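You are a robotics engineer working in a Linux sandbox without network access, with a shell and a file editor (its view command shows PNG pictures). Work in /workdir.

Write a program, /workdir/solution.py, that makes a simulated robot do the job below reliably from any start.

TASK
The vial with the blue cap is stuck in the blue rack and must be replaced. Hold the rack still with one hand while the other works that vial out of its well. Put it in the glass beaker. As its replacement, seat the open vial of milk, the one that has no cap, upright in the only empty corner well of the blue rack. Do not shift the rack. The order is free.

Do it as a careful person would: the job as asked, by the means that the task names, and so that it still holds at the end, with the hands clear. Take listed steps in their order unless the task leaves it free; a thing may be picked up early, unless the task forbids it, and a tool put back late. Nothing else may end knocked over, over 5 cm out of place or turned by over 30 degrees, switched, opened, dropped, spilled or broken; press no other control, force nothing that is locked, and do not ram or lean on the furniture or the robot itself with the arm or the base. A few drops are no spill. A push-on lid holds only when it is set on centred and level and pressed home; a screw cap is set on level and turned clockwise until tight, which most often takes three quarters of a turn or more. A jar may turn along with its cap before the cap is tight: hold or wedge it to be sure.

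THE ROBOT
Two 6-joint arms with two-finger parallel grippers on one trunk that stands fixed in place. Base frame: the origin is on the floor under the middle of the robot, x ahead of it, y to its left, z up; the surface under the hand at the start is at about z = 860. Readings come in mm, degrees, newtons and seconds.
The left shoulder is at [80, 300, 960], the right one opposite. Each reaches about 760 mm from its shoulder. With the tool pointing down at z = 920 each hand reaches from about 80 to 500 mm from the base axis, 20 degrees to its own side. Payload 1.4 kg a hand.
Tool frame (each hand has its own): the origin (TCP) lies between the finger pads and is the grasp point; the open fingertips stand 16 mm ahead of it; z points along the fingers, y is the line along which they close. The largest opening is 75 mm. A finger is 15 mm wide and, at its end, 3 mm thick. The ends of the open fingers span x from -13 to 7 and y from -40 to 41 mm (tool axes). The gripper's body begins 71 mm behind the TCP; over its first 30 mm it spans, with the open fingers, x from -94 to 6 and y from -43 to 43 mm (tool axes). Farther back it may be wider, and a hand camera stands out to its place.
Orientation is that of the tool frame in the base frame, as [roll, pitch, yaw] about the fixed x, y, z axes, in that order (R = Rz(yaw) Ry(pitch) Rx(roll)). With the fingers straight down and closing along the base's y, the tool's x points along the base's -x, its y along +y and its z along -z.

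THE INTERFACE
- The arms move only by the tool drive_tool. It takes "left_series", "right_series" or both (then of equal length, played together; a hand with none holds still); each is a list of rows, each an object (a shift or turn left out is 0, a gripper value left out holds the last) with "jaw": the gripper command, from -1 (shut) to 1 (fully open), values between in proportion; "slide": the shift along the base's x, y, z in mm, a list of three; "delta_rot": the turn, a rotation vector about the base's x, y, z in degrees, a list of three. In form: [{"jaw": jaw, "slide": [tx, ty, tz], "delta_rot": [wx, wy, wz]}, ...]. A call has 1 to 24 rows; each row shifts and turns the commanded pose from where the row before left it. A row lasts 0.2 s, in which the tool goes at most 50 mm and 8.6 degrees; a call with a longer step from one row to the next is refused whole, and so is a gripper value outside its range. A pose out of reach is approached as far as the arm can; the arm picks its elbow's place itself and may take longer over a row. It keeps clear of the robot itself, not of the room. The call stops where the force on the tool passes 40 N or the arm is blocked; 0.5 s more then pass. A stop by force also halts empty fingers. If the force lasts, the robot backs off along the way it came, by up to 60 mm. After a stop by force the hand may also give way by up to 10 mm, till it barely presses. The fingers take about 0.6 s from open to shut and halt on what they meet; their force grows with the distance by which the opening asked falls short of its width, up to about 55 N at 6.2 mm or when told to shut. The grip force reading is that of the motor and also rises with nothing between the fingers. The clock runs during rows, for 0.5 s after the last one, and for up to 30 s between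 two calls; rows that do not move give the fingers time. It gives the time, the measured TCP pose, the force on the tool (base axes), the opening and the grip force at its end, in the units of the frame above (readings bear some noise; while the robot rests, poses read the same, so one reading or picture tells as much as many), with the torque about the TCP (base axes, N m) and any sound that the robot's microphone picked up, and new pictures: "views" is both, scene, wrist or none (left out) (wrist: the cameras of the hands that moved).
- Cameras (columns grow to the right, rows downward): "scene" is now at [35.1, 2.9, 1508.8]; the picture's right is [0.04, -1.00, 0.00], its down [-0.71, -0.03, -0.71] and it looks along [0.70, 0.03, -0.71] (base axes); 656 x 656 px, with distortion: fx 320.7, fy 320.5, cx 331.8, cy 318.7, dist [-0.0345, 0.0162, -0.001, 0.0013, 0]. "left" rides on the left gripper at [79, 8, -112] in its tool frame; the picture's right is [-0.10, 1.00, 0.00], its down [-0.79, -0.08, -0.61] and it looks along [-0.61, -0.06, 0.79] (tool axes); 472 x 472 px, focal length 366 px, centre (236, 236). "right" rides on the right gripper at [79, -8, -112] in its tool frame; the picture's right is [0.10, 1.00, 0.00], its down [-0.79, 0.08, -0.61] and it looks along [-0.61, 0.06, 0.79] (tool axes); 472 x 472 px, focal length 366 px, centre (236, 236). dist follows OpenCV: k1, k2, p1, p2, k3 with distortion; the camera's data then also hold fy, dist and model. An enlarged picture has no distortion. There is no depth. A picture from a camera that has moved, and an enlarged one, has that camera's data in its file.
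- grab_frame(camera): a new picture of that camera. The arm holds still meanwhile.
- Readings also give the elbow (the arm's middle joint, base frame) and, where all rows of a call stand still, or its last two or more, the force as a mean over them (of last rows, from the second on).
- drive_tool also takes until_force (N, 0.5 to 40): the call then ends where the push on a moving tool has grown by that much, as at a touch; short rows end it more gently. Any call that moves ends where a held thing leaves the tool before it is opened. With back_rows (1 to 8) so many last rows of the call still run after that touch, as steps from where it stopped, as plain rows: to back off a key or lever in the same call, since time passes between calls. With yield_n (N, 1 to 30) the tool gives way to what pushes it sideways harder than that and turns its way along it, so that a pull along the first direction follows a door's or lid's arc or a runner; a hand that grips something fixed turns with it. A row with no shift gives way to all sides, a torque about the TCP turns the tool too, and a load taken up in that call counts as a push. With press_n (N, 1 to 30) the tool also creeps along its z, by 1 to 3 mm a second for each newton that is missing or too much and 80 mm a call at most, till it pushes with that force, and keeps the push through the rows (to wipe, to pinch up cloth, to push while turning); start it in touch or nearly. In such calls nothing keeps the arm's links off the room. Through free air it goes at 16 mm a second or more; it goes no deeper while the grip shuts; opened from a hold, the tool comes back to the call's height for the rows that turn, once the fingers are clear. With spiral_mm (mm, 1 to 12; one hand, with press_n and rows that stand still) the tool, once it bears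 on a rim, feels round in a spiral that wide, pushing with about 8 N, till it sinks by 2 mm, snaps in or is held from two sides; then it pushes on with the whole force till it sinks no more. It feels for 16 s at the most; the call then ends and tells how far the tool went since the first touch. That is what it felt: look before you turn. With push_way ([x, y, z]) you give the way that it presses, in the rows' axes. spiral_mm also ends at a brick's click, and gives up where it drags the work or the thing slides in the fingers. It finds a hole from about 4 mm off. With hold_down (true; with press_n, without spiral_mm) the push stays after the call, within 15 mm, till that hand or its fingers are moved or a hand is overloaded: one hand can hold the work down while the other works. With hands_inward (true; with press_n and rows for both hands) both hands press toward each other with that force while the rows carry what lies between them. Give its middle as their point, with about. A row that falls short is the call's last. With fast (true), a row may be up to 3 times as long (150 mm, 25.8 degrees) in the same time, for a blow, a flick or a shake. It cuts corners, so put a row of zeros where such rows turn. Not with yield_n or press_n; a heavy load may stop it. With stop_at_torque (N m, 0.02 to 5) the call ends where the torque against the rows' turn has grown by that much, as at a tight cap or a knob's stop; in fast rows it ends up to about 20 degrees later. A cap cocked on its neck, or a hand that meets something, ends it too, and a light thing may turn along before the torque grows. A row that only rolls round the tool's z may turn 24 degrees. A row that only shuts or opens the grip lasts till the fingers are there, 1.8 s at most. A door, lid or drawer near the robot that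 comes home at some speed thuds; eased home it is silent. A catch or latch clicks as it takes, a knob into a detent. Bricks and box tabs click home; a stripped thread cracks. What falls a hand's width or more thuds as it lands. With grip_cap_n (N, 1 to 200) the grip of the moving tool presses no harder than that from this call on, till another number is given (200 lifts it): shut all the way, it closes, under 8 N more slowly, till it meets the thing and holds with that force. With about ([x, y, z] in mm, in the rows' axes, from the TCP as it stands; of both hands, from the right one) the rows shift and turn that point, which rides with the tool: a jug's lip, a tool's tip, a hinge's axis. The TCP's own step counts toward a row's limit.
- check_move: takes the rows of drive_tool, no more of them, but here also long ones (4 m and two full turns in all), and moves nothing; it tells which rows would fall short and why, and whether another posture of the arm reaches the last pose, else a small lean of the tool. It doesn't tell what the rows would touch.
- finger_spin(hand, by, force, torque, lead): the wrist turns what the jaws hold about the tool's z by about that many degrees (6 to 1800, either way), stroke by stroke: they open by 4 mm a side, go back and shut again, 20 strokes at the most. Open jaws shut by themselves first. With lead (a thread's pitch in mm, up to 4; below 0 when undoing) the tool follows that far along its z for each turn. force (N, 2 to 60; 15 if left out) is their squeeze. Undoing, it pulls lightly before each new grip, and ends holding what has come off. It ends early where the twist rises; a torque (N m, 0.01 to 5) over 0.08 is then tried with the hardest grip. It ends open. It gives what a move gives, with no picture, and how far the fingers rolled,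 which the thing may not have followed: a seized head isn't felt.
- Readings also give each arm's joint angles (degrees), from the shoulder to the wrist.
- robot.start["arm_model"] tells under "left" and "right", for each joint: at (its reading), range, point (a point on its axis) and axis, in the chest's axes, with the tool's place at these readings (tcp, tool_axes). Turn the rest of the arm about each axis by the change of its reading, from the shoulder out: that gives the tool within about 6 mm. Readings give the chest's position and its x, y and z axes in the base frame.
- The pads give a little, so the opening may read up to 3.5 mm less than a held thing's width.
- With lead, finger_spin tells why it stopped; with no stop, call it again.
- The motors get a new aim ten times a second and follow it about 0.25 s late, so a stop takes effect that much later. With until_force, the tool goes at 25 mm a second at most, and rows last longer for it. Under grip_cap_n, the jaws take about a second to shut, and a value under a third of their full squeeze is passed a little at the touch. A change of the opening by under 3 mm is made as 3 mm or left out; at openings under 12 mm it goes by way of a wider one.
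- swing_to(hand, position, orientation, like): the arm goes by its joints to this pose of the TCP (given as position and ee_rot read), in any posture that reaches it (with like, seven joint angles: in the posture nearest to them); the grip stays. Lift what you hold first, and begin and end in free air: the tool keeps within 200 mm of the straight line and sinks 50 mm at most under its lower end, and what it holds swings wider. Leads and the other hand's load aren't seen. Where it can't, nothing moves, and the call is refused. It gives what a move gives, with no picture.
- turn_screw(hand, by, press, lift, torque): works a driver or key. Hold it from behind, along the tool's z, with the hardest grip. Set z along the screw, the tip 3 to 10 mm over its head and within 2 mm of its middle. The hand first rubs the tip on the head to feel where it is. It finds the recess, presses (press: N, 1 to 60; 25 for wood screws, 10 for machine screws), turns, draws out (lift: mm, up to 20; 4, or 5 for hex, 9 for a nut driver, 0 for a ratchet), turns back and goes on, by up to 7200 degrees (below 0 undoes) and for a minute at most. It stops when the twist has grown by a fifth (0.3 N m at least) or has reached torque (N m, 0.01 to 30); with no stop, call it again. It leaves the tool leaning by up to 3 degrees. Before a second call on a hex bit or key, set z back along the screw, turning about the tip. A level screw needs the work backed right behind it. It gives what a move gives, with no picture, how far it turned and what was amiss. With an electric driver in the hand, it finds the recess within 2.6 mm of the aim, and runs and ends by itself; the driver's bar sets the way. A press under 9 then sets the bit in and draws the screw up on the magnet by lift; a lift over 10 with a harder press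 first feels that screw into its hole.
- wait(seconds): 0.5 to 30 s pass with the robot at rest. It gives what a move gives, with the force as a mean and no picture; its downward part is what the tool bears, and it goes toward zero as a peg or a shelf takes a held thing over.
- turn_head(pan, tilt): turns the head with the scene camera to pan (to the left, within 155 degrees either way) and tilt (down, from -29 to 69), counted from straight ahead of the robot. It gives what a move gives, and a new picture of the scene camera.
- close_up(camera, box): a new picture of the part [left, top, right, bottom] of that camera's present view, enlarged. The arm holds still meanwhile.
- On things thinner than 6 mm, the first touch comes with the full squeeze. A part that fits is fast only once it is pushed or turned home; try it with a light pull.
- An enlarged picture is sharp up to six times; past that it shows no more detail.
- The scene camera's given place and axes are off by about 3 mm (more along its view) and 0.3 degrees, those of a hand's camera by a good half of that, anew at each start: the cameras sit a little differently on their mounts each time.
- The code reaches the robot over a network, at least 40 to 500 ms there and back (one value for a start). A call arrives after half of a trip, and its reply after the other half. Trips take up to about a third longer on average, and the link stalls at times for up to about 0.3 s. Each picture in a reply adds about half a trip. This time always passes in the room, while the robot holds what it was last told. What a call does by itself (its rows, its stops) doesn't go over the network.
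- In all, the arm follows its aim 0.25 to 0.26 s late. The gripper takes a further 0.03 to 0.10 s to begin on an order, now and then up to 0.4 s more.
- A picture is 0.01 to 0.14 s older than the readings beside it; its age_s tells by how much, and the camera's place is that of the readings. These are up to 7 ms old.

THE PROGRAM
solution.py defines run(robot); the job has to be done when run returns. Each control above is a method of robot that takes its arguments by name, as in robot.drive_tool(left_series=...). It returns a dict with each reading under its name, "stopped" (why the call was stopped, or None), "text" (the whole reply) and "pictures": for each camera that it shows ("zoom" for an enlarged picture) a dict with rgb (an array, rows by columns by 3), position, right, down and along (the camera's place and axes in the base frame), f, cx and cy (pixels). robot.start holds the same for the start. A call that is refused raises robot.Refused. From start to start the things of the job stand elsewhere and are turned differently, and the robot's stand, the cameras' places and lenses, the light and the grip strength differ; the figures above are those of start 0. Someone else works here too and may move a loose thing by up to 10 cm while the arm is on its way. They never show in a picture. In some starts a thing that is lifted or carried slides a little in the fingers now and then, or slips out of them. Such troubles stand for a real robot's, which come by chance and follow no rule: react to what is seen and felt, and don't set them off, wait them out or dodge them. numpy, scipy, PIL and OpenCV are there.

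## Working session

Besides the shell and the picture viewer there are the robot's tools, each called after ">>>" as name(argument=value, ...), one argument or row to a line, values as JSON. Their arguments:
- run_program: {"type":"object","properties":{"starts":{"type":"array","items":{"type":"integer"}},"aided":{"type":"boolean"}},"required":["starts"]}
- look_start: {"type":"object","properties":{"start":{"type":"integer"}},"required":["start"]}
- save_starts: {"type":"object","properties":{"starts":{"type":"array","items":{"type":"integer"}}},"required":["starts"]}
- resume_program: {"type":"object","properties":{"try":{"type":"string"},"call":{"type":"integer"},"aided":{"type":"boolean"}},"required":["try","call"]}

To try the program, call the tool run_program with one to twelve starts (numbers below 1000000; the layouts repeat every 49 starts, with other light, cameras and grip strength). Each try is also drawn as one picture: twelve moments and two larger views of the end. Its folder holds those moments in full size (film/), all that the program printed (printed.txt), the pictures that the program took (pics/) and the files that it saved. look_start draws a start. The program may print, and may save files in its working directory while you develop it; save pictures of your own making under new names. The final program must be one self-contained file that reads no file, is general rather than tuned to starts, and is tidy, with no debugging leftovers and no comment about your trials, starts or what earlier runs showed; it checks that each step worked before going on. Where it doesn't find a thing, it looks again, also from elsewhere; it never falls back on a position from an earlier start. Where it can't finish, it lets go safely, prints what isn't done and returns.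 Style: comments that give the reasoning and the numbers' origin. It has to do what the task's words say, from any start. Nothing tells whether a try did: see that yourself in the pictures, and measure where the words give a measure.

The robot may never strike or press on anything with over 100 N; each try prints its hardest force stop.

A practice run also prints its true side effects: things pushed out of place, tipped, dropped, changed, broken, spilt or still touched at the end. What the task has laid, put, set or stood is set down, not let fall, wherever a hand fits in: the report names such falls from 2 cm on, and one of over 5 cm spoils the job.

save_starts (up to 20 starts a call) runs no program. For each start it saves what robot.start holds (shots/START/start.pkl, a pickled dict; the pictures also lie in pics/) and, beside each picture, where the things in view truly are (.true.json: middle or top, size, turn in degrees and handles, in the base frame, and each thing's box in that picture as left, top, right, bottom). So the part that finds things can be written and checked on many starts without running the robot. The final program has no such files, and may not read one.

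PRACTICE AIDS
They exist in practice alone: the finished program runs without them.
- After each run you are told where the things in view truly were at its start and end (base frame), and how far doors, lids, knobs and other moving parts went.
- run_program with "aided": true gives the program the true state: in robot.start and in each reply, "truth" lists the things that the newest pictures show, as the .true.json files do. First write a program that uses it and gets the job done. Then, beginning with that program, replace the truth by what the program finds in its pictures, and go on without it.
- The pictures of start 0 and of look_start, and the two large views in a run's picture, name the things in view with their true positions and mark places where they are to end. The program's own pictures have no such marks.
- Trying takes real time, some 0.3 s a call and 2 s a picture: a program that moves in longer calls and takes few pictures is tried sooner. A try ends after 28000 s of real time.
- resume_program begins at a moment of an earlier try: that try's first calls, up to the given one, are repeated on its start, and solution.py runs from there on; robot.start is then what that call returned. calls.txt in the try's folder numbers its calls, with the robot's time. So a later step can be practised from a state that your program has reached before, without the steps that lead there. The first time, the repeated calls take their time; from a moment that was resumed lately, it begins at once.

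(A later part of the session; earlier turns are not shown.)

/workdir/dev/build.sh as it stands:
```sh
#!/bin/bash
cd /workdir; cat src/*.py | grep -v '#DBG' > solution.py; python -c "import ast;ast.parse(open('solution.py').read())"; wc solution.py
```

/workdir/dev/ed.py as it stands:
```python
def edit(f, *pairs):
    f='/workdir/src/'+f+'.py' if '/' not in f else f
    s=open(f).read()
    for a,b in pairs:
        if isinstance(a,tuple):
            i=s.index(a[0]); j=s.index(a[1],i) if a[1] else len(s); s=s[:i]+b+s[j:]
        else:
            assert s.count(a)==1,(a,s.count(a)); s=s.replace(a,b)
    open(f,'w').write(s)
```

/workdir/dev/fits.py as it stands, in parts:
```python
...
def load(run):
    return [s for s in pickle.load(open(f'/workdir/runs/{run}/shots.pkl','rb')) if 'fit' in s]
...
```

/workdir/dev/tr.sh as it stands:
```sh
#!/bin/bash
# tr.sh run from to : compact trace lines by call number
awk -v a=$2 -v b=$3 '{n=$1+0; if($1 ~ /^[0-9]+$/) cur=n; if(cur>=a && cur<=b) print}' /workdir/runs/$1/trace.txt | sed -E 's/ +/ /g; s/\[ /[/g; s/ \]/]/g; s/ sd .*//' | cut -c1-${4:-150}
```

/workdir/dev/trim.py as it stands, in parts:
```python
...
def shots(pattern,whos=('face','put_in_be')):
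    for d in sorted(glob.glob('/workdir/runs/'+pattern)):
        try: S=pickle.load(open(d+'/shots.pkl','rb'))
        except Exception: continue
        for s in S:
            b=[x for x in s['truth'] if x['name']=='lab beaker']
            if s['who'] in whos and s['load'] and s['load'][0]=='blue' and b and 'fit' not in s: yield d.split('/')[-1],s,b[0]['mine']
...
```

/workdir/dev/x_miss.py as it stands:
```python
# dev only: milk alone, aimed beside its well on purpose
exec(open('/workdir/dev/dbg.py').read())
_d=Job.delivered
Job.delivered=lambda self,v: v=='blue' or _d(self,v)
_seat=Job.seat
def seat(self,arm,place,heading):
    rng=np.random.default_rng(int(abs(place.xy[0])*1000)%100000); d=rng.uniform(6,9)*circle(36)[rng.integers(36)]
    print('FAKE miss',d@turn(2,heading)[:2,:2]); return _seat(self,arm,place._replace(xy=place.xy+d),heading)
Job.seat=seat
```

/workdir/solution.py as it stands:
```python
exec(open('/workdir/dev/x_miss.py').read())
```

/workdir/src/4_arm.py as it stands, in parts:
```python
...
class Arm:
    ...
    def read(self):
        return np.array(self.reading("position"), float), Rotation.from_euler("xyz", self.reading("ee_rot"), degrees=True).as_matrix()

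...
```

>>> run_program(
  starts=[14,63,52,13],
  aided=true,
)

```text
start 14: the program ran to its end; ended at 180 s after 96 calls; force stops 0; side effects: none; picture: runs/055_start14/film.png
truly, at the start (base frame, mm): sample rack middle [551.0, 196.0, 903.0], turned -10.0 degrees; lab beaker middle [601.0, -258.0, 907.0], turned 45.0 degrees; spare vial middle [528.0, -128.0, 898.0], turned -105.0 degrees; sample vial middle [404.0, 292.0, 923.0], turned 80.0 degrees; vial cap middle [404.0, 292.0, 958.0], turned 80.0 degrees; sample vial middle [450.0, 284.0, 923.0], turned 80.0 degrees; vial cap middle [450.0, 284.0, 958.0], turned 80.0 degrees; sample vial middle [495.0, 276.0, 923.0], turned 80.0 degrees; vial cap middle [495.0, 276.0, 958.0], turned 80.0 degrees; sample vial middle [540.0, 268.0, 923.0], turned 80.0 degrees; vial cap middle [540.0, 268.0, 958.0], turned 80.0 degrees; sample vial middle [380.0, 156.0, 923.0], turned 80.0 degrees; sample vial middle [586.0, 260.0, 923.0], turned 80.0 degrees; vial cap middle [380.0, 156.0, 958.0], turned 80.0 degrees; vial cap middle [586.0, 260.0, 958.0], turned 80.0 degrees; sample vial middle [631.0, 252.0, 923.0], turned 80.0 degrees
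truly, at the end (base frame, mm): sample rack middle [551.0, 196.0, 903.0], turned -10.0 degrees; spare vial middle [561.0, 124.0, 923.0], turned 80.0 degrees; lab beaker middle [601.0, -258.0, 907.0], turned 45.0 degrees; spare vial middle [696.0, 101.0, 923.0], turned -57.0 degrees; vial cap middle [404.0, 292.0, 958.0], turned 80.0 degrees; sample vial middle [404.0, 292.0, 923.0], turned 80.0 degrees; vial cap middle [450.0, 284.0, 958.0], turned 80.0 degrees; sample vial middle [450.0, 284.0, 923.0], turned 80.0 degrees; vial cap middle [495.0, 276.0, 958.0], turned 80.0 degrees; sample vial middle [495.0, 276.0, 923.0], turned 80.0 degrees; vial cap middle [540.0, 268.0, 958.0], turned 80.0 degrees; vial cap middle [380.0, 156.0, 958.0], turned 80.0 degrees; sample vial middle [540.0, 268.0, 923.0], turned 80.0 degrees; right bay front latch middle [642.0, 525.0, 984.0], turned to 90.0 degrees (shut 0.0, open 90.0); sample vial middle [380.0, 156.0, 923.0], turned 80.0 degrees; vial cap middle [585.0, 260.0, 958.0], turned 80.0 degrees
truly, parts that move: right bay front latch turns from 0 (shut) to 90 (open) degrees: 90 at the start, 90 to 90 on the way, 90 at the end; mixer switch turns from 0 (shut) to 60 (open) degrees: 0 at the start, 0 to 0 on the way, 0 at the end; right bench drawer slides from 0 (shut) to 360 (open) mm: 0 at the start, 0 to 0 on the way, 0 at the end; mixer cup slides from 0 (shut) to 4 (open) mm: -0 at the start, -0 to -0 on the way, -0 at the end; count button slides from 0 (shut) to 3 (open) mm: -0 at the start, -0 to -0 on the way, -0 at the end
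10> plan_routes L t65 a11 b62 s+0/+30 c52
FAKE miss [-8.6 -2.6]
Done: both vials are seen in their places.

start 63: the program ran to its end; ended at 111 s after 61 calls; force stops 0; side effects: none; picture: runs/055_start63/film.png
truly, at the start (base frame, mm): sample rack middle [551.0, 196.0, 903.0], turned -10.0 degrees; lab beaker middle [601.0, -258.0, 907.0], turned 45.0 degrees; spare vial middle [528.0, -128.0, 898.0], turned -105.0 degrees; sample vial middle [404.0, 292.0, 923.0], turned 80.0 degrees; vial cap middle [404.0, 292.0, 958.0], turned 80.0 degrees; sample vial middle [450.0, 284.0, 923.0], turned 80.0 degrees; vial cap middle [450.0, 284.0, 958.0], turned 80.0 degrees; sample vial middle [495.0, 276.0, 923.0], turned 80.0 degrees; vial cap middle [495.0, 276.0, 958.0], turned 80.0 degrees; sample vial middle [540.0, 268.0, 923.0], turned 80.0 degrees; vial cap middle [540.0, 268.0, 958.0], turned 80.0 degrees; sample vial middle [380.0, 156.0, 923.0], turned 80.0 degrees; sample vial middle [586.0, 260.0, 923.0], turned 80.0 degrees; vial cap middle [380.0, 156.0, 958.0], turned 80.0 degrees; vial cap middle [586.0, 260.0, 958.0], turned 80.0 degrees; sample vial middle [631.0, 252.0, 923.0], turned 80.0 degrees
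truly, at the end (base frame, mm): sample rack middle [551.0, 196.0, 903.0], turned -10.0 degrees; lab beaker middle [601.0, -258.0, 907.0], turned 45.0 degrees; spare vial middle [696.0, 102.0, 923.0], turned -51.0 degrees; vial cap middle [404.0, 292.0, 958.0], turned 80.0 degrees; sample vial middle [404.0, 292.0, 923.0], turned 80.0 degrees; vial cap middle [450.0, 284.0, 958.0], turned 80.0 degrees; sample vial middle [450.0, 284.0, 923.0], turned 80.0 degrees; vial cap middle [495.0, 276.0, 958.0], turned 80.0 degrees; sample vial middle [495.0, 276.0, 923.0], turned 80.0 degrees; vial cap middle [540.0, 268.0, 958.0], turned 80.0 degrees; right bay front latch middle [642.0, 525.0, 984.0], turned to 90.0 degrees (shut 0.0, open 90.0); vial cap middle [380.0, 156.0, 958.0], turned 80.0 degrees; sample vial middle [540.0, 268.0, 923.0], turned 80.0 degrees; sample vial middle [380.0, 156.0, 923.0], turned 80.0 degrees; vial cap middle [586.0, 260.0, 958.0], turned 80.0 degrees; sample vial middle [586.0, 260.0, 923.0], turned 80.0 degrees
truly, parts that move: right bay front latch turns from 0 (shut) to 90 (open) degrees: 90 at the start, 90 to 90 on the way, 90 at the end; mixer switch turns from 0 (shut) to 60 (open) degrees: 0 at the start, 0 to 0 on the way, 0 at the end; right bench drawer slides from 0 (shut) to 360 (open) mm: 0 at the start, 0 to 0 on the way, 0 at the end; mixer cup slides from 0 (shut) to 4 (open) mm: -0 at the start, -0 to -0 on the way, -0 at the end; kitchen scale tare button slides from 0 (shut) to 2 (open) mm: -0 at the start, -0 to -0 on the way, -0 at the end; count button slides from 0 (shut) to 3 (open) mm: -0 at the start, -0 to -0 on the way, -0 at the end
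10> plan_routes L t65 a11 b62 s+0/+30 c51
FAKE miss [-6.4  1.4]
Done: both vials are seen in their places.

start 52: the program ran to its end; ended at 361 s after 186 calls; force stops 0; side effects: spilled 29 ml or g; something was spilt; picture: runs/055_start52/film.png
truly, at the start (base frame, mm): sample rack middle [564.0, 126.0, 903.0], turned -1.0 degrees; lab beaker middle [618.0, -194.0, 907.0], turned -138.0 degrees; spare vial middle [520.0, -160.0, 898.0], turned 135.0 degrees; tray 5 rack front left well top [723.0, 53.0, 885.0], turned -1.0 degrees; sample vial middle [405.0, 199.0, 923.0], turned 89.0 degrees; vial cap middle [405.0, 199.0, 958.0], turned 89.0 degrees; vial cap middle [451.0, 198.0, 958.0], turned 89.0 degrees; vial cap middle [497.0, 197.0, 958.0], turned 89.0 degrees; vial cap middle [543.0, 196.0, 958.0], turned 89.0 degrees; vial cap middle [589.0, 194.0, 958.0], turned 89.0 degrees; sample vial middle [401.0, 61.0, 923.0], turned 89.0 degrees; vial cap middle [401.0, 61.0, 958.0], turned 89.0 degrees; vial cap middle [635.0, 193.0, 958.0], turned 89.0 degrees; vial cap middle [681.0, 192.0, 958.0], turned 89.0 degrees; vial cap middle [585.0, 56.0, 958.0], turned 89.0 degrees; vial cap middle [727.0, 191.0, 958.0], turned 89.0 degrees
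truly, at the end (base frame, mm): sample rack middle [564.0, 126.0, 903.0], turned -1.0 degrees; spare vial middle [585.0, 56.0, 923.0], turned 89.0 degrees; lab beaker middle [578.0, -276.0, 907.0], turned -136.0 degrees; spare vial middle [531.0, -186.0, 877.0], turned -173.0 degrees; tray 5 rack front left well top [723.0, 53.0, 885.0], turned -1.0 degrees; vial cap middle [405.0, 199.0, 958.0], turned 89.0 degrees; sample vial middle [405.0, 199.0, 923.0], turned 89.0 degrees; vial cap middle [451.0, 198.0, 958.0], turned 89.0 degrees; vial cap middle [497.0, 197.0, 958.0], turned 89.0 degrees; vial cap middle [543.0, 196.0, 958.0], turned 89.0 degrees; right bay front latch middle [692.0, 575.0, 984.0], turned to 90.0 degrees (shut 0.0, open 90.0); vial cap middle [589.0, 194.0, 958.0], turned 89.0 degrees; vial cap middle [401.0, 61.0, 958.0], turned 89.0 degrees
truly, parts that move: mixer switch turns from 0 (shut) to 60 (open) degrees: 0 at the start, 0 to 0 on the way, 0 at the end; right bench drawer slides from 0 (shut) to 360 (open) mm: 0 at the start, 0 to 0 on the way, 0 at the end; right bay front latch turns from 0 (shut) to 90 (open) degrees: 90 at the start, 90 to 90 on the way, 90 at the end; mixer cup slides from 0 (shut) to 4 (open) mm: -0 at the start, -0 to -0 on the way, -0 at the end
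10> plan_routes R t74 a11 b72 s+0/+0 c82
!! 23 beaker moved [-32. -66.   0.]
!! 24 beaker moved [ -8. -16.   0.]
!! 25 STOPPED stopped in row 18 (right hand): the held thing left the tool; the commanded pose is now the measured one
Setback: the right hand was stopped: stopped in row 18 (right hand): the held thing left the tool; the commanded pose is now the measured one.
Setback: the vial of milk is not seen standing anywhere.
Setback: the vial of milk is not seen standing anywhere.
Setback: the vial of milk is not seen standing anywhere.
Setback: the vial of milk is not seen standing anywhere.
Setback: the vial of milk is not seen standing anywhere.
Setback: the vial of milk is not seen standing anywhere.
Setback: the vial of milk is not seen standing anywhere.
Not done: the vial of milk is not in the corner well.

start 13: the program ran to its end; ended at 402 s after 230 calls; force stops 0; side effects: something was spilt; picture: runs/055_start13/film.png
truly, at the start (base frame, mm): sample rack middle [585.0, 127.0, 903.0], turned 19.0 degrees; lab beaker middle [575.0, -257.0, 907.0], turned -121.0 degrees; spare vial middle [429.0, -140.0, 898.0], turned 174.0 degrees; sample vial middle [410.0, 140.0, 923.0], turned 109.0 degrees; vial cap middle [454.0, 155.0, 958.0], turned 109.0 degrees; vial cap middle [410.0, 140.0, 958.0], turned 109.0 degrees; vial cap middle [497.0, 170.0, 958.0], turned 109.0 degrees; vial cap middle [541.0, 185.0, 958.0], turned 109.0 degrees; vial cap middle [584.0, 200.0, 958.0], turned 109.0 degrees; vial cap middle [628.0, 215.0, 958.0], turned 109.0 degrees; vial cap middle [671.0, 230.0, 958.0], turned 109.0 degrees; sample vial middle [455.0, 9.0, 923.0], turned 109.0 degrees; vial cap middle [455.0, 9.0, 958.0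], turned 109.0 degrees; vial cap middle [715.0, 245.0, 958.0], turned 109.0 degrees; right bench drawer middle [552.0, -63.0, 718.0], slid to 0.0 (shut 0.0, open 360.0); vial cap middle [629.0, 69.0, 958.0], turned 109.0 degrees
truly, at the end (base frame, mm): sample rack middle [585.0, 127.0, 903.0], turned 19.0 degrees; spare vial middle [629.0, 69.0, 923.0], turned 109.0 degrees; lab beaker middle [575.0, -257.0, 907.0], turned -121.0 degrees; spare vial middle [773.0, 121.0, 961.0], turned -175.0 degrees; vial cap middle [410.0, 140.0, 958.0], turned 109.0 degrees; vial cap middle [454.0, 155.0, 958.0], turned 109.0 degrees; vial cap middle [497.0, 170.0, 958.0], turned 109.0 degrees; sample vial middle [410.0, 140.0, 923.0], turned 109.0 degrees; vial cap middle [541.0, 185.0, 958.0], turned 109.0 degrees; sample vial middle [541.0, 185.0, 923.0], turned 109.0 degrees; right bay front latch middle [692.0, 525.0, 984.0], turned to 90.0 degrees (shut 0.0, open 90.0); vial cap middle [584.0, 200.0, 958.0], turned 109.0 degrees; sample vial middle [584.0, 200.0, 923.0], turned 109.0 degrees; vial cap middle [628.0, 215.0, 958.0], turned 109.0 degrees
truly, parts that move: right bench drawer slides from 0 (shut) to 360 (open) mm: 0 at the start, 0 to 0 on the way, 0 at the end; mixer switch turns from 0 (shut) to 60 (open) degrees: 0 at the start, 0 to 0 on the way, 0 at the end; right bay front latch turns from 0 (shut) to 90 (open) degrees: 90 at the start, 90 to 90 on the way, 90 at the end; mixer cup slides from 0 (shut) to 4 (open) mm: -0 at the start, -0 to -0 on the way, -0 at the end; count button slides from 0 (shut) to 3 (open) mm: -0 at the start, -0 to -0 on the way, -0 at the end
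10> plan_routes NONE
10> plan_routes L t54 a6 b76 s+0/+0 c109
29> plan_routes NONE
29> plan_routes L t49 a-2 b68 s+0/+0 c0 > L t54 a6 b76 s+0/+0 c108
54> plan_routes NONE
54> plan_routes L t54 a6 b76 s+0/+0 c109
   tip Grip(tilt=np.float64(57.55610057484239), ahead=np.float64(12.509830586957843), below=np.float64(77.0119388544948)) [-2.7  0.5  3.6] [-15.7  61.
Setback: the vial of milk is not seen standing anywhere.
Setback: the vial of milk is not seen standing anywhere.
Setback: the vial of milk is not seen standing anywhere.
Setback: the vial of milk is not seen standing anywhere.
Setback: the vial of milk is not seen standing anywhere.
Setback: the vial of milk is not seen standing anywhere.
Not done: the vial of milk is not in the corner well.
```

```bash
cd /workdir && cp dev/candidate_051.py solution.py; dev/tr.sh 055_start52 11 28 150; echo; grep -n "tip Grip" runs/055_start13/trace.txt | cut -c1-250;  awk '/tip_in/{print $1}' runs/055_start13/trace.txt | head -1
```

```text
 12 22.4 R calibrate [472.7 42.2 1012.5] lag [-0. -2.8 4.7] [0.3 -0.3 -0.2] F [2 2 2] gap 64.0 0
 13 view calibrate TRUE vial[589.7 55.1 885.] t0 beaker[622.7 -194.9] vial[524.7 -160.9 860.] t0
 13 learn right 268 err [4.9 -2.8 -2.5 -1.2 -0.1 0.4] change [4.9 -2.8 -2.5 -1.2 -0.1 0.4]
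 14 29.6 R face [395.4 -198.7 986.7] lag [0.2 1.3 -0.4] [-0.3 0.7 0.3] F [2 2 1] gap 64.0 0
 15 view face TRUE vial[589.7 55.1 885.] t0 beaker[622.7 -194.9] vial[524.7 -160.9 860.] t0
 15 fit milk [524.3 -164.8 859.4] moved [2.1 -3.3 -0.6] lean [-0. 0.3] 0.37 ERR [-1.5 -3.4 -0.6] tilt 0
 16 35.6 R pick_up [497.8 -171.9 959.3] lag [0.7 1.1 5.4] [0.1 -0.3 -0.1] F [0 0 3] gap 64.0 0
 17 37.1 R pick_up [496.7 -172. 954.4] lag [0.1 1.7 3.9] [0.1 -0.4 -0.1] F [-2 0 3] gap 64.0 0
 18 view pick_up TRUE vial[589.7 55.1 885.] t0 beaker[622.7 -194.9] vial[524.7 -160.9 860.] t0
 18 fit milk [523. -164.6 858.7] moved [-1.2 0.6 -0.7] lean [0.2 0.3] 0.53 ERR [-2.6 -2.9 -1.3] tilt 0
 19 41.2 R pick_up [502.6 -171. 932.1] lag [-3.6 -0.2 -3.1] [-0.2 0.6 -0.1] F [-4 -1 0] gap 64.0 0
 20 43.1 R pick_up [509.7 -168.2 935.7] lag [-2.5 0.6 1.3] [0.1 -0. 0.1] F [-3 -1 -2] gap 64.0 0
 21 44.5 R pick_up [510.3 -168. 930.4] lag [-3.3 0.6 -0.8] [0.1 0.3 0.3] F [-2 -1 3] gap 64.0 0
 22 view pick_up TRUE vial[589.7 55.1 885.] t0 beaker[622.7 -194.9] vial[524.7 -160.9 860.] t0
 22 fit milk [525.2 -163.1 861.] moved [2.6 0.8 2.2] lean [0.5 0.] 0.34 ERR [0.1 -2.2 1.] tilt 0
!! 23 beaker moved [-32. -66. 0.]
 23 48.0 R pick_up [513.9 -167. 934.2] lag [-1.8 0.1 1.6] [0.3 -0. 0.4] F [-3 -1 0] gap 64.0 0
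!! 24 beaker moved [-8. -16. 0.]
 24 50.7 R grasp [514.4 -168.1 933.5] lag [-1.3 -1. 0.9] [0.2 0.1 0.1] F [-4 -1 1] gap 32.0 28
!! 25 STOPPED stopped in row 18 (right hand): the held thing left the tool; the commanded pose is now the measured one
 25 55.3 R raise_to [515.9 -166.8 1045.8] lag [0. 0. 0.] [0. 0. 0.] F [-1 -1 0] gap 8.2 0
Setback: the right hand was stopped: stopped in row 18 (right hand): the held thing left the tool; the commanded pose is now the measured one.
 26 60.5 R park [300.6 -481. 1075.1] lag [1. -0.5 -4.9] [0.4 0.5 0.1] F [2 2 -2] gap 0.4 0
 27 head TRUE vial[589.7 55.1 885.] t0 beaker[582.7 -276.9] vial[535.7 -186.9 839.] t90
 28 head TRUE vial[589.7 55.1 885.] t0 beaker[582.7 -276.9] vial[535.7 -186.9 839.] t90
 find_beaker [580.9 -281.9] 0.96

102:   tip Grip(tilt=np.float64(57.55610057484239), ahead=np.float64(12.509830586957843), below=np.float64(77.0119388544948)) [-2.7  0.5  3.6] [-15.7  61.6   9.4  40.9   0.9   0.5]
73
```

View /workdir/runs/055_start52/film.png

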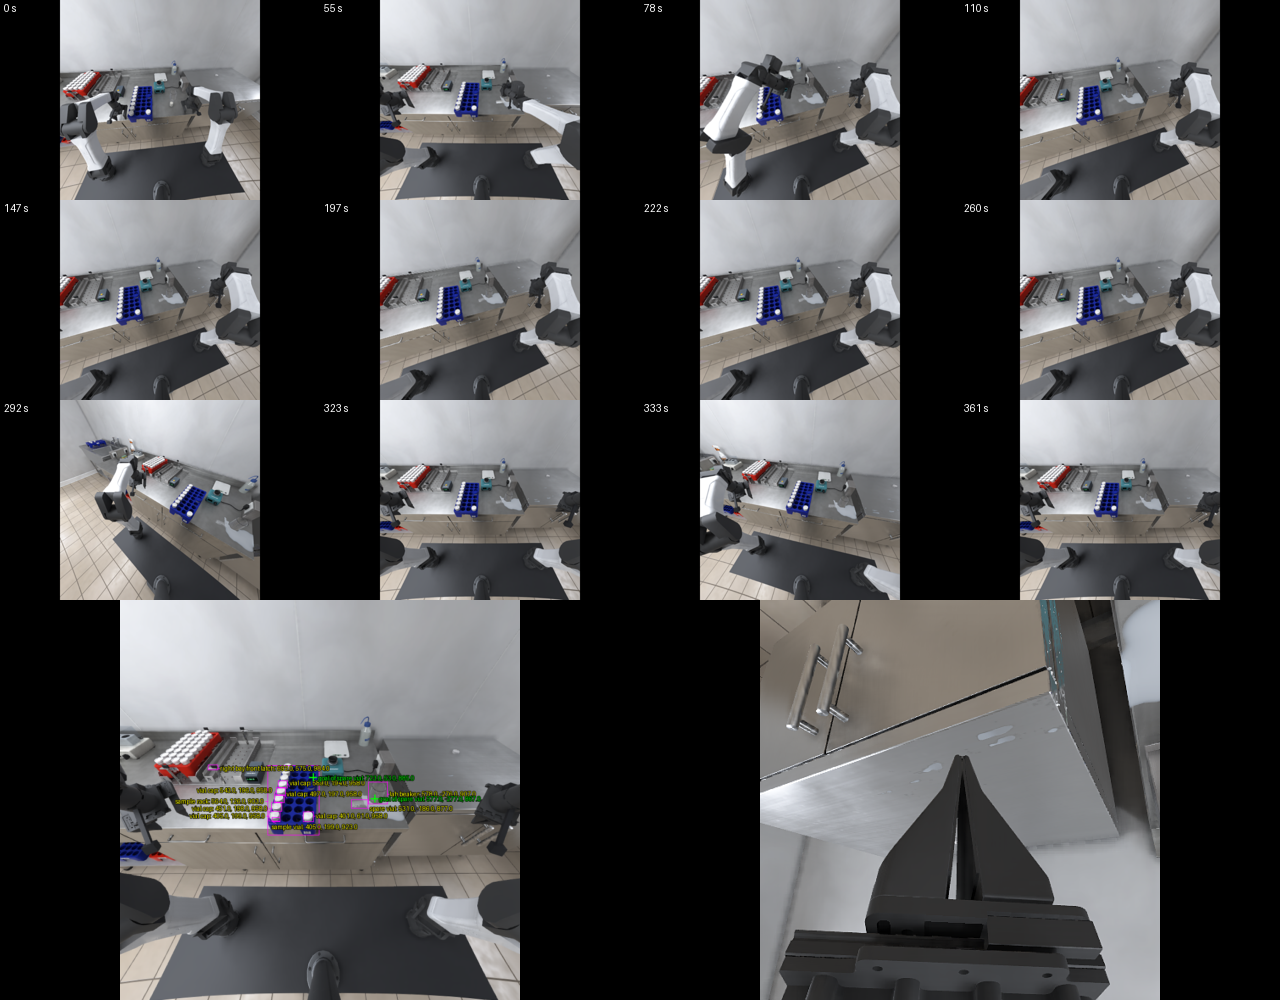

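```bash
cd /workdir && dev/tr.sh 055_start13 70 92 150 | grep -v "^ *find"; python3 - <<'E'
import pickle,cv2,numpy as np
S=pickle.load(open('runs/055_start13/shots.pkl','rb'))
ims=[s for s in S if 'tip_in' in s['who']][-2:]+[s for s in S if s['who'].startswith('head locate_rack') and s['n']>85][:1]
out=[]
for s in ims:
    im=cv2.resize(s['picture']['rgb'],(500,500)); cv2.putText(im,'%d %s'%(s['n'],s['who']),(5,20),0,0.6,(255,255,0),2); out.append(im)
cv2.imwrite('dev/m1.png',np.hstack(out)[...,::-1]); print(len(out))
E
```

```text
 70 127.0 L calibrate [568.4 173.3 1074.9] b[566.3 176.5 997.9] lag [-1.6 3.3 1.7] [0. -0.2 1.1] F [-7 2 -6] gap 34.4 27
 71 view calibrate TRUE vial[637.8 65.8 885.] t0 beaker[583.8 -260.2] vial[567.8 170.8 999.] t10
 71 learn left 179 err [11.7 1. -10.7 -0.3 3.2 0.3] change [-0.6 -1.4 -0.7 0.1 0.3 -0.1]
 72 fit milk [565.2 175.2 998.] moved [-0.2 -0. 0.7] lean [5.6 -2.] 0.53 ERR [-1.9 1.1 -1.2] tilt 10
 73 133.0 L tip_in [729.2 126.4 1051.2] b[754. 118.1 979.4] lag [-3.4 4.7 3.5] [0.4 0.4 0.] F [-4 2 0] gap 32.3 26
 74 fit milk [755.1 115.8 979.] moved [1.7 -1.9 -0.4] lean [-14. 1.] 0.42 ERR [-1.1 2. -2.2] tilt 13
 75 136.1 L tip_in [739.4 120.4 1041.5] b[765.6 110.4 969.3] lag [-1.9 3.3 3.] [-0.3 -0.2 0.2] F [-10 3 -2] gap 32.3 26
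 76 137.6 L tip_in [742.1 119.6 1039.7] b[767.6 110.1 967.2] lag [-1.4 3.4 3.9] [-0.7 -0.2 0.3] F [-12 4 -3] gap 32.3 26
 77 fit milk [768.1 109.9 967.2] moved [0.6 -0.1 -0.1] lean [-14.7 0.7] 0.44 ERR [1.6 1.6 -1.1] tilt 12
 78 140.6 L tip_in [741.1 120.4 1025.4] b[765. 112.2 951.9] lag [-2.9 4.7 -1.8] [-0.3 0.5 0.3] F [-6 2 -3] gap 32.3 25
 79 141.8 L tip_in [742.8 119.7 1031.6] b[767.8 111.3 958.4] lag [-1.5 4.8 4.] [-0.5 -0. 0.2] F [-10 4 -3] gap 32.3 25
 80 143.2 L tip_in [744.3 118. 1018.3] b[768.3 109.8 944.8] lag [0.3 3.5 -6.2] [-0.4 0.4 0.] F [6 -2 1] gap 32.3 25
 81 144.9 L tip_in [742.8 118.5 1019.1] b[766.3 110.4 945.5] lag [0.2 3.3 -10.6] [-0.3 0.9 -0.1] F [-3 1 -3] gap 32.3 25
 82 146.5 L tip_in [741.8 119.4 1021.4] b[765. 111.7 947.6] lag [0.1 3.8 -13.] [0. 1.6 -0.1] F [4 -1 1] gap 31.9 27
 83 fit milk [762.7 112. 946.6] moved [-2.2 -0.4 -1.] lean [-7.2 0.5] 0.49 ERR [6.9 2.6 -0.7] tilt 8
 84 148.8 L lower [744.2 118.2 1019.3] b[765.9 111. 944.7] lag [-0.2 3.7 -12.1] [0. 1.7 -0.] F [7 -1 1] gap 31.9 27
 85 view tip_in TRUE beaker[583.8 -260.2] vial[753.8 111.8 944.] t8
 tip Grip(tilt=np.float64(57.55610057484239), ahead=np.float64(12.509830586957843), below=np.float64(77.0119388544948)) [-2.7 0.5 3.6] [-15.7 61.6 9.4
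 86 150.9 L let_go [745.2 118. 1019.3] lag [0.7 3.5 -12.1] [0. 1.3 -0.] F [8 -2 2] gap 40.9 0
 87 152.5 L back_off [739.6 119. 1044.3] lag [0.9 2.9 -2.6] [-0.3 0.1 -0.1] F [1 0 0] gap 40.9 0
 88 154.6 L back_off [715.5 125. 1094.8] lag [1.3 2.5 0.6] [-0.4 -0.2 -0.1] F [3 -1 1] gap 40.9 0
 90 160.8 L park [302.3 483.5 1081.8] lag [2.7 2.9 2.] [0.4 -0.4 -0.3] F [3 1 2] gap 40.9 0
 91 head TRUE vial[637.8 65.8 885.] t0 beaker[583.8 -260.2] vial[781.8 117.8 923.] t48
 92 head TRUE beaker[583.8 -260.2] vial[781.8 117.8 923.] t48
3
```

View /workdir/dev/m1.png

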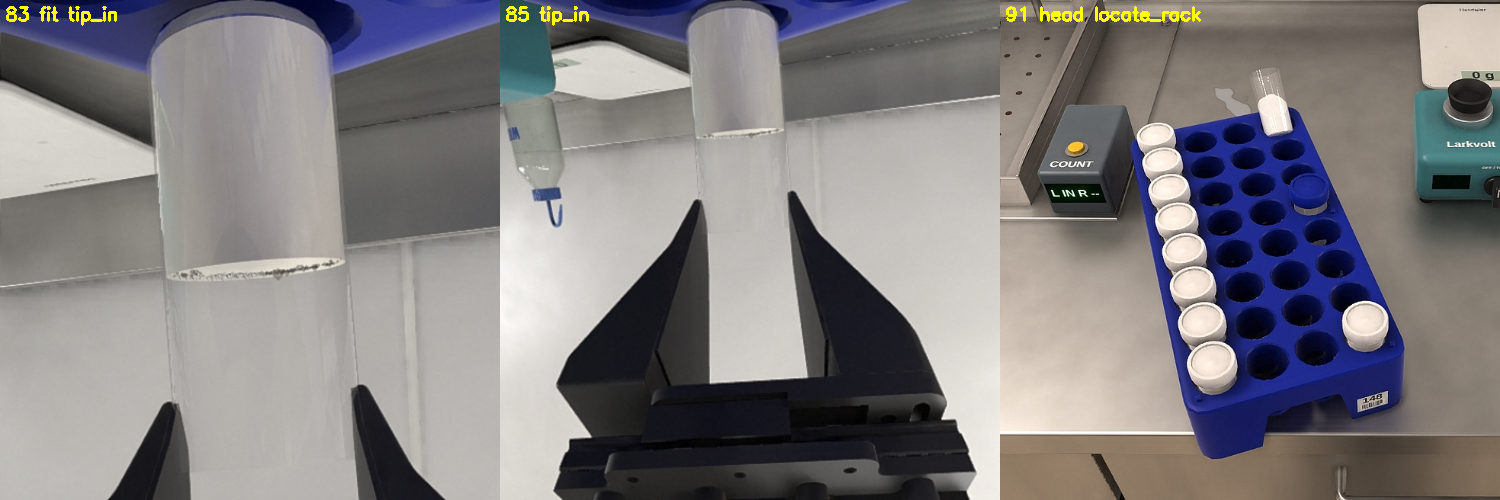

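```bash
cd /workdir && ls -d runs/*_start5 runs/*_start92 runs/*_start7 runs/*_start139 runs/*_start145 runs/*_start52 | tr '\n' ' '; echo; for r in runs/*_start5 runs/*_start92 runs/*_start7 runs/*_start139 runs/*_start145; do if grep -q "left the tool" $r/trace.txt 2>/dev/null; then echo "$r: $(grep -B3 -m1 'left the tool' $r/trace.txt | grep -E 'grasp' | sed -E 's/ +/ /g; s/ lag.* gap/ gap/' | cut -c1-90) | $(grep -m1 'left the tool' $r/trace.txt | cut -c1-50)"; fi; done
```

```text
runs/018_start5 runs/018_start7 runs/019_start5 runs/024_start92 runs/036_start139 runs/036_start145 runs/037_start145 runs/038_start145 runs/039_start145 runs/040_start139 runs/040_start145 runs/050_start7 runs/055_start52 
runs/018_start5:  | !! 127 STOPPED stopped in row 5 (left hand): the h
runs/024_start92: 123 218.7 L grasp [ 504.1 -198.6 928.8] gap 32.8 27 | !! 124 STOPPED stopped in row 7 (left hand): the h
runs/050_start7: 103 191.3 R grasp [ 573.2 -109. 925.7] gap 34.4 28 | !! 104 STOPPED stopped in row 14 (right hand): the
runs/036_start139: 135 227.6 L grasp [ 438.2 -150.6 937. ] gap 32.1 26 | !! 136 STOPPED stopped in row 11 (left hand): the 
runs/040_start139: 132 229.9 L grasp [ 438.7 -151.1 937. ] gap 32.1 27 | !! 133 STOPPED stopped in row 15 (left hand): the 
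runs/036_start145: 139 227.4 R grasp [ 619.9 -169.6 930.1] gap 33.8 29 | !! 140 STOPPED stopped in row 18 (right hand): the
runs/040_start145: 141 235.5 R grasp [ 620.6 -171. 929.5] gap 33.5 28 | !! 142 STOPPED stopped in row 9 (right hand): the 
```

```bash
cd /workdir && cat > dev/x_firm.py <<'E'
# dev only: milk alone, full squeeze
exec(open('/workdir/dev/dbg.py').read())
_d=Job.delivered
Job.delivered=lambda self,v: v=='blue' or _d(self,v)
GRIP_FORCE['milk']=200; ATTEMPTS=2
E
echo "exec(open('/workdir/dev/x_firm.py').read())" > solution.py
```

```text
(no output)
```

>>> run_program(
  starts=[52,145,139],
  aided=true,
)

```text
start 52: the program ran to its end; ended at 116 s after 63 calls; force stops 0; side effects: none; picture: runs/056_start52/film.png
truly, at the start (base frame, mm): sample rack middle [564.0, 126.0, 903.0], turned -1.0 degrees; lab beaker middle [618.0, -194.0, 907.0], turned -138.0 degrees; spare vial middle [520.0, -160.0, 898.0], turned 135.0 degrees; tray 5 rack front left well top [723.0, 53.0, 885.0], turned -1.0 degrees; sample vial middle [405.0, 199.0, 923.0], turned 89.0 degrees; vial cap middle [405.0, 199.0, 958.0], turned 89.0 degrees; vial cap middle [451.0, 198.0, 958.0], turned 89.0 degrees; vial cap middle [497.0, 197.0, 958.0], turned 89.0 degrees; vial cap middle [543.0, 196.0, 958.0], turned 89.0 degrees; vial cap middle [589.0, 194.0, 958.0], turned 89.0 degrees; sample vial middle [401.0, 61.0, 923.0], turned 89.0 degrees; vial cap middle [401.0, 61.0, 958.0], turned 89.0 degrees; vial cap middle [635.0, 193.0, 958.0], turned 89.0 degrees; vial cap middle [681.0, 192.0, 958.0], turned 89.0 degrees; vial cap middle [585.0, 56.0, 958.0], turned 89.0 degrees; vial cap middle [727.0, 191.0, 958.0], turned 89.0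 degrees
truly, at the end (base frame, mm): sample rack middle [564.0, 126.0, 903.0], turned -1.0 degrees; lab beaker middle [618.0, -194.0, 907.0], turned -138.0 degrees; spare vial middle [722.0, 52.0, 923.0], turned 140.0 degrees; tray 5 rack front left well top [723.0, 53.0, 885.0], turned -1.0 degrees; vial cap middle [405.0, 199.0, 958.0], turned 89.0 degrees; sample vial middle [405.0, 199.0, 923.0], turned 89.0 degrees; vial cap middle [451.0, 198.0, 958.0], turned 89.0 degrees; vial cap middle [497.0, 197.0, 958.0], turned 89.0 degrees; vial cap middle [543.0, 195.0, 958.0], turned 89.0 degrees; right bay front latch middle [692.0, 575.0, 984.0], turned to 90.0 degrees (shut 0.0, open 90.0); vial cap middle [589.0, 194.0, 958.0], turned 89.0 degrees; vial cap middle [401.0, 61.0, 958.0], turned 89.0 degrees
truly, parts that move: mixer switch turns from 0 (shut) to 60 (open) degrees: 0 at the start, 0 to 0 on the way, 0 at the end; right bench drawer slides from 0 (shut) to 360 (open) mm: 0 at the start, 0 to 0 on the way, 0 at the end; right bay front latch turns from 0 (shut) to 90 (open) degrees: 90 at the start, 90 to 90 on the way, 90 at the end; mixer cup slides from 0 (shut) to 4 (open) mm: -0 at the start, -0 to -0 on the way, -0 at the end
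10> plan_routes R t74 a11 b72 s+0/+0 c82
Done: both vials are seen in their places.

start 145: the program ran to its end; ended at 139 s after 81 calls; force stops 0; side effects: none; picture: runs/056_start145/film.png
truly, at the start (base frame, mm): sample rack middle [566.0, 112.0, 903.0], turned 176.0 degrees; lab beaker middle [583.0, -284.0, 907.0], turned 144.0 degrees; spare vial middle [620.0, -168.0, 898.0], turned -31.0 degrees; vial cap middle [548.0, 183.0, 958.0], turned -94.0 degrees; sample vial middle [400.0, 56.0, 923.0], turned -94.0 degrees; vial cap middle [400.0, 56.0, 958.0], turned -94.0 degrees; vial cap middle [446.0, 52.0, 958.0], turned -94.0 degrees; vial cap middle [492.0, 48.0, 958.0], turned -94.0 degrees; right bench drawer middle [552.0, -113.0, 718.0], slid to 0.0 (shut 0.0, open 360.0); vial cap middle [538.0, 45.0, 958.0], turned -94.0 degrees; mixer switch middle [698.0, -190.0, 896.0], turned to 0.0 degrees (shut 0.0, open 60.0); vial cap middle [584.0, 41.0, 958.0], turned -94.0 degrees; count button middle [728.0, 295.0, 932.0], slid to -0.0 (shut 0.0, open 3.0); vial cap middle [629.0, 38.0, 958.0], turned -94.0 degrees; right bay front latch middle [692.0, 475.0, 984.0], turned to 90.0 degrees (shut 0.0, open 90.0); sample vial middle [732.0, 168.0, 923.0], turned -94.0 degrees
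truly, at the end (base frame, mm): sample rack middle [566.0, 112.0, 903.0], turned 176.0 degrees; lab beaker middle [583.0, -284.0, 907.0], turned 144.0 degrees; spare vial middle [409.0, 191.0, 923.0], turned 49.0 degrees; right bay front latch middle [692.0, 475.0, 984.0], turned to 90.0 degrees (shut 0.0, open 90.0); vial cap middle [548.0, 183.0, 958.0], turned -94.0 degrees
truly, parts that move: right bench drawer slides from 0 (shut) to 360 (open) mm: 0 at the start, 0 to 0 on the way, 0 at the end; mixer switch turns from 0 (shut) to 60 (open) degrees: 0 at the start, 0 to 0 on the way, 0 at the end; count button slides from 0 (shut) to 3 (open) mm: -0 at the start, -0 to -0 on the way, -0 at the end; right bay front latch turns from 0 (shut) to 90 (open) degrees: 90 at the start, 90 to 90 on the way, 90 at the end; mixer cup slides from 0 (shut) to 4 (open) mm: -0 at the start, -0 to -0 on the way, -0 at the end
10> plan_routes R t56 a6 b71 s-10/+0 c26
!! 23 STOPPED stopped in row 9 (right hand): the held thing left the tool; the commanded pose is now the measured one
Setback: the right hand was stopped: stopped in row 9 (right hand): the held thing left the tool; the commanded pose is now the measured one.
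29> plan_routes R t56 a6 b71 s-30/+0 c39
Done: both vials are seen in their places.

start 139: the program ran to its end; ended at 97 s after 60 calls; force stops 0; side effects: none; picture: runs/056_start139/film.png
truly, at the start (base frame, mm): sample rack middle [651.0, 157.0, 903.0], turned -166.0 degrees; lab beaker middle [677.0, -232.0, 907.0], turned -92.0 degrees; spare vial middle [440.0, -147.0, 898.0], turned -165.0 degrees; vial cap middle [612.0, 218.0, 958.0], turned -76.0 degrees; sample vial middle [512.0, 51.0, 923.0], turned -76.0 degrees; vial cap middle [512.0, 51.0, 958.0], turned -76.0 degrees; mixer switch middle [648.0, -140.0, 896.0], turned to 0.0 degrees (shut 0.0, open 60.0); vial cap middle [556.0, 62.0, 958.0], turned -76.0 degrees; right bench drawer middle [502.0, -63.0, 718.0], slid to 0.0 (shut 0.0, open 360.0); vial cap middle [601.0, 73.0, 958.0], turned -76.0 degrees; vial cap middle [645.0, 84.0, 958.0], turned -76.0 degrees; vortex mixer plug middle [728.0, -368.0, 935.0], turned 180.0 degrees; right bay front latch middle [642.0, 525.0, 984.0], turned to 90.0 degrees (shut 0.0, open 90.0); vortex mixer cord middle [743.0, -277.0, 870.0]; vial cap middle [690.0, 96.0, 958.0], turned -76.0 degrees; vortex mixer middle [728.0, -110.0, 903.0], turned -90.0 degrees
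truly, at the end (base frame, mm): sample rack middle [651.0, 157.0, 903.0], turned -166.0 degrees; spare vial middle [612.0, 218.0, 923.0], turned -76.0 degrees; lab beaker middle [677.0, -232.0, 907.0], turned -92.0 degrees; spare vial middle [479.0, 185.0, 923.0], turned -130.0 degrees; tray 5 rack front left well top [478.0, 185.0, 885.0], turned -166.0 degrees; right bay front latch middle [642.0, 525.0, 984.0], turned to 90.0 degrees (shut 0.0, open 90.0); vial cap middle [612.0, 218.0, 958.0], turned -76.0 degrees; count button middle [678.0, 345.0, 932.0], slid to -0.0 (shut 0.0, open 3.0); middle bench drawer middle [502.0, 650.0, 718.0], slid to 0.0 (shut 0.0, open 360.0)
truly, parts that move: mixer switch turns from 0 (shut) to 60 (open) degrees: 0 at the start, 0 to 0 on the way, 0 at the end; right bench drawer slides from 0 (shut) to 360 (open) mm: 0 at the start, 0 to 0 on the way, 0 at the end; right bay front latch turns from 0 (shut) to 90 (open) degrees: 90 at the start, 90 to 90 on the way, 90 at the end; mixer cup slides from 0 (shut) to 4 (open) mm: -0 at the start, -0 to -0 on the way, -0 at the end; middle bench drawer slides from 0 (shut) to 360 (open) mm: 0 at the start, 0 to 0 on the way, 0 at the end; count button slides from 0 (shut) to 3 (open) mm: -0 at the start, -0 to -0 on the way, -0 at the end
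10> plan_routes L t50 a6 b68 s+0/+0 c17
Done: both vials are seen in their places.
```

```bash
cd /workdir/dev && cat > e1.py <<'E'
from ed import edit
edit('5_job',
('''# held lightly, it swivels between the pads when the glass meets something, and is not prised off.
GRIP_FORCE = {"blue": 12, "milk": 30}''','''# held lightly, it swivels between the pads when the glass meets something, and is not prised off.
# The milk is held by its glass, firmly, so that it does not swivel when its foot meets a well's rim.
GRIP_FORCE = {"blue": 12, "milk": 45}'''))
E
python3 e1.py; cd .. && dev/build.sh && python3 -m py_compile solution.py && (python3 -m pyflakes solution.py 2>/dev/null; true) && grep -n -i -E "DBG|DEBUG|open\(|pickle|truth|start [0-9]|run [0-9]|trial" solution.py; wc -l solution.py; md5sum solution.py; cp solution.py dev/candidate_057.py; rm -rf dev/src_057; cp -r src dev/src_057; diff dev/candidate_051.py solution.py | grep -c '^[<>]'
```

```text
 1720 11929 93359 solution.py
1720 solution.py
6d9d5929ff9b2dcef079352aa08cfb47  solution.py
66
```

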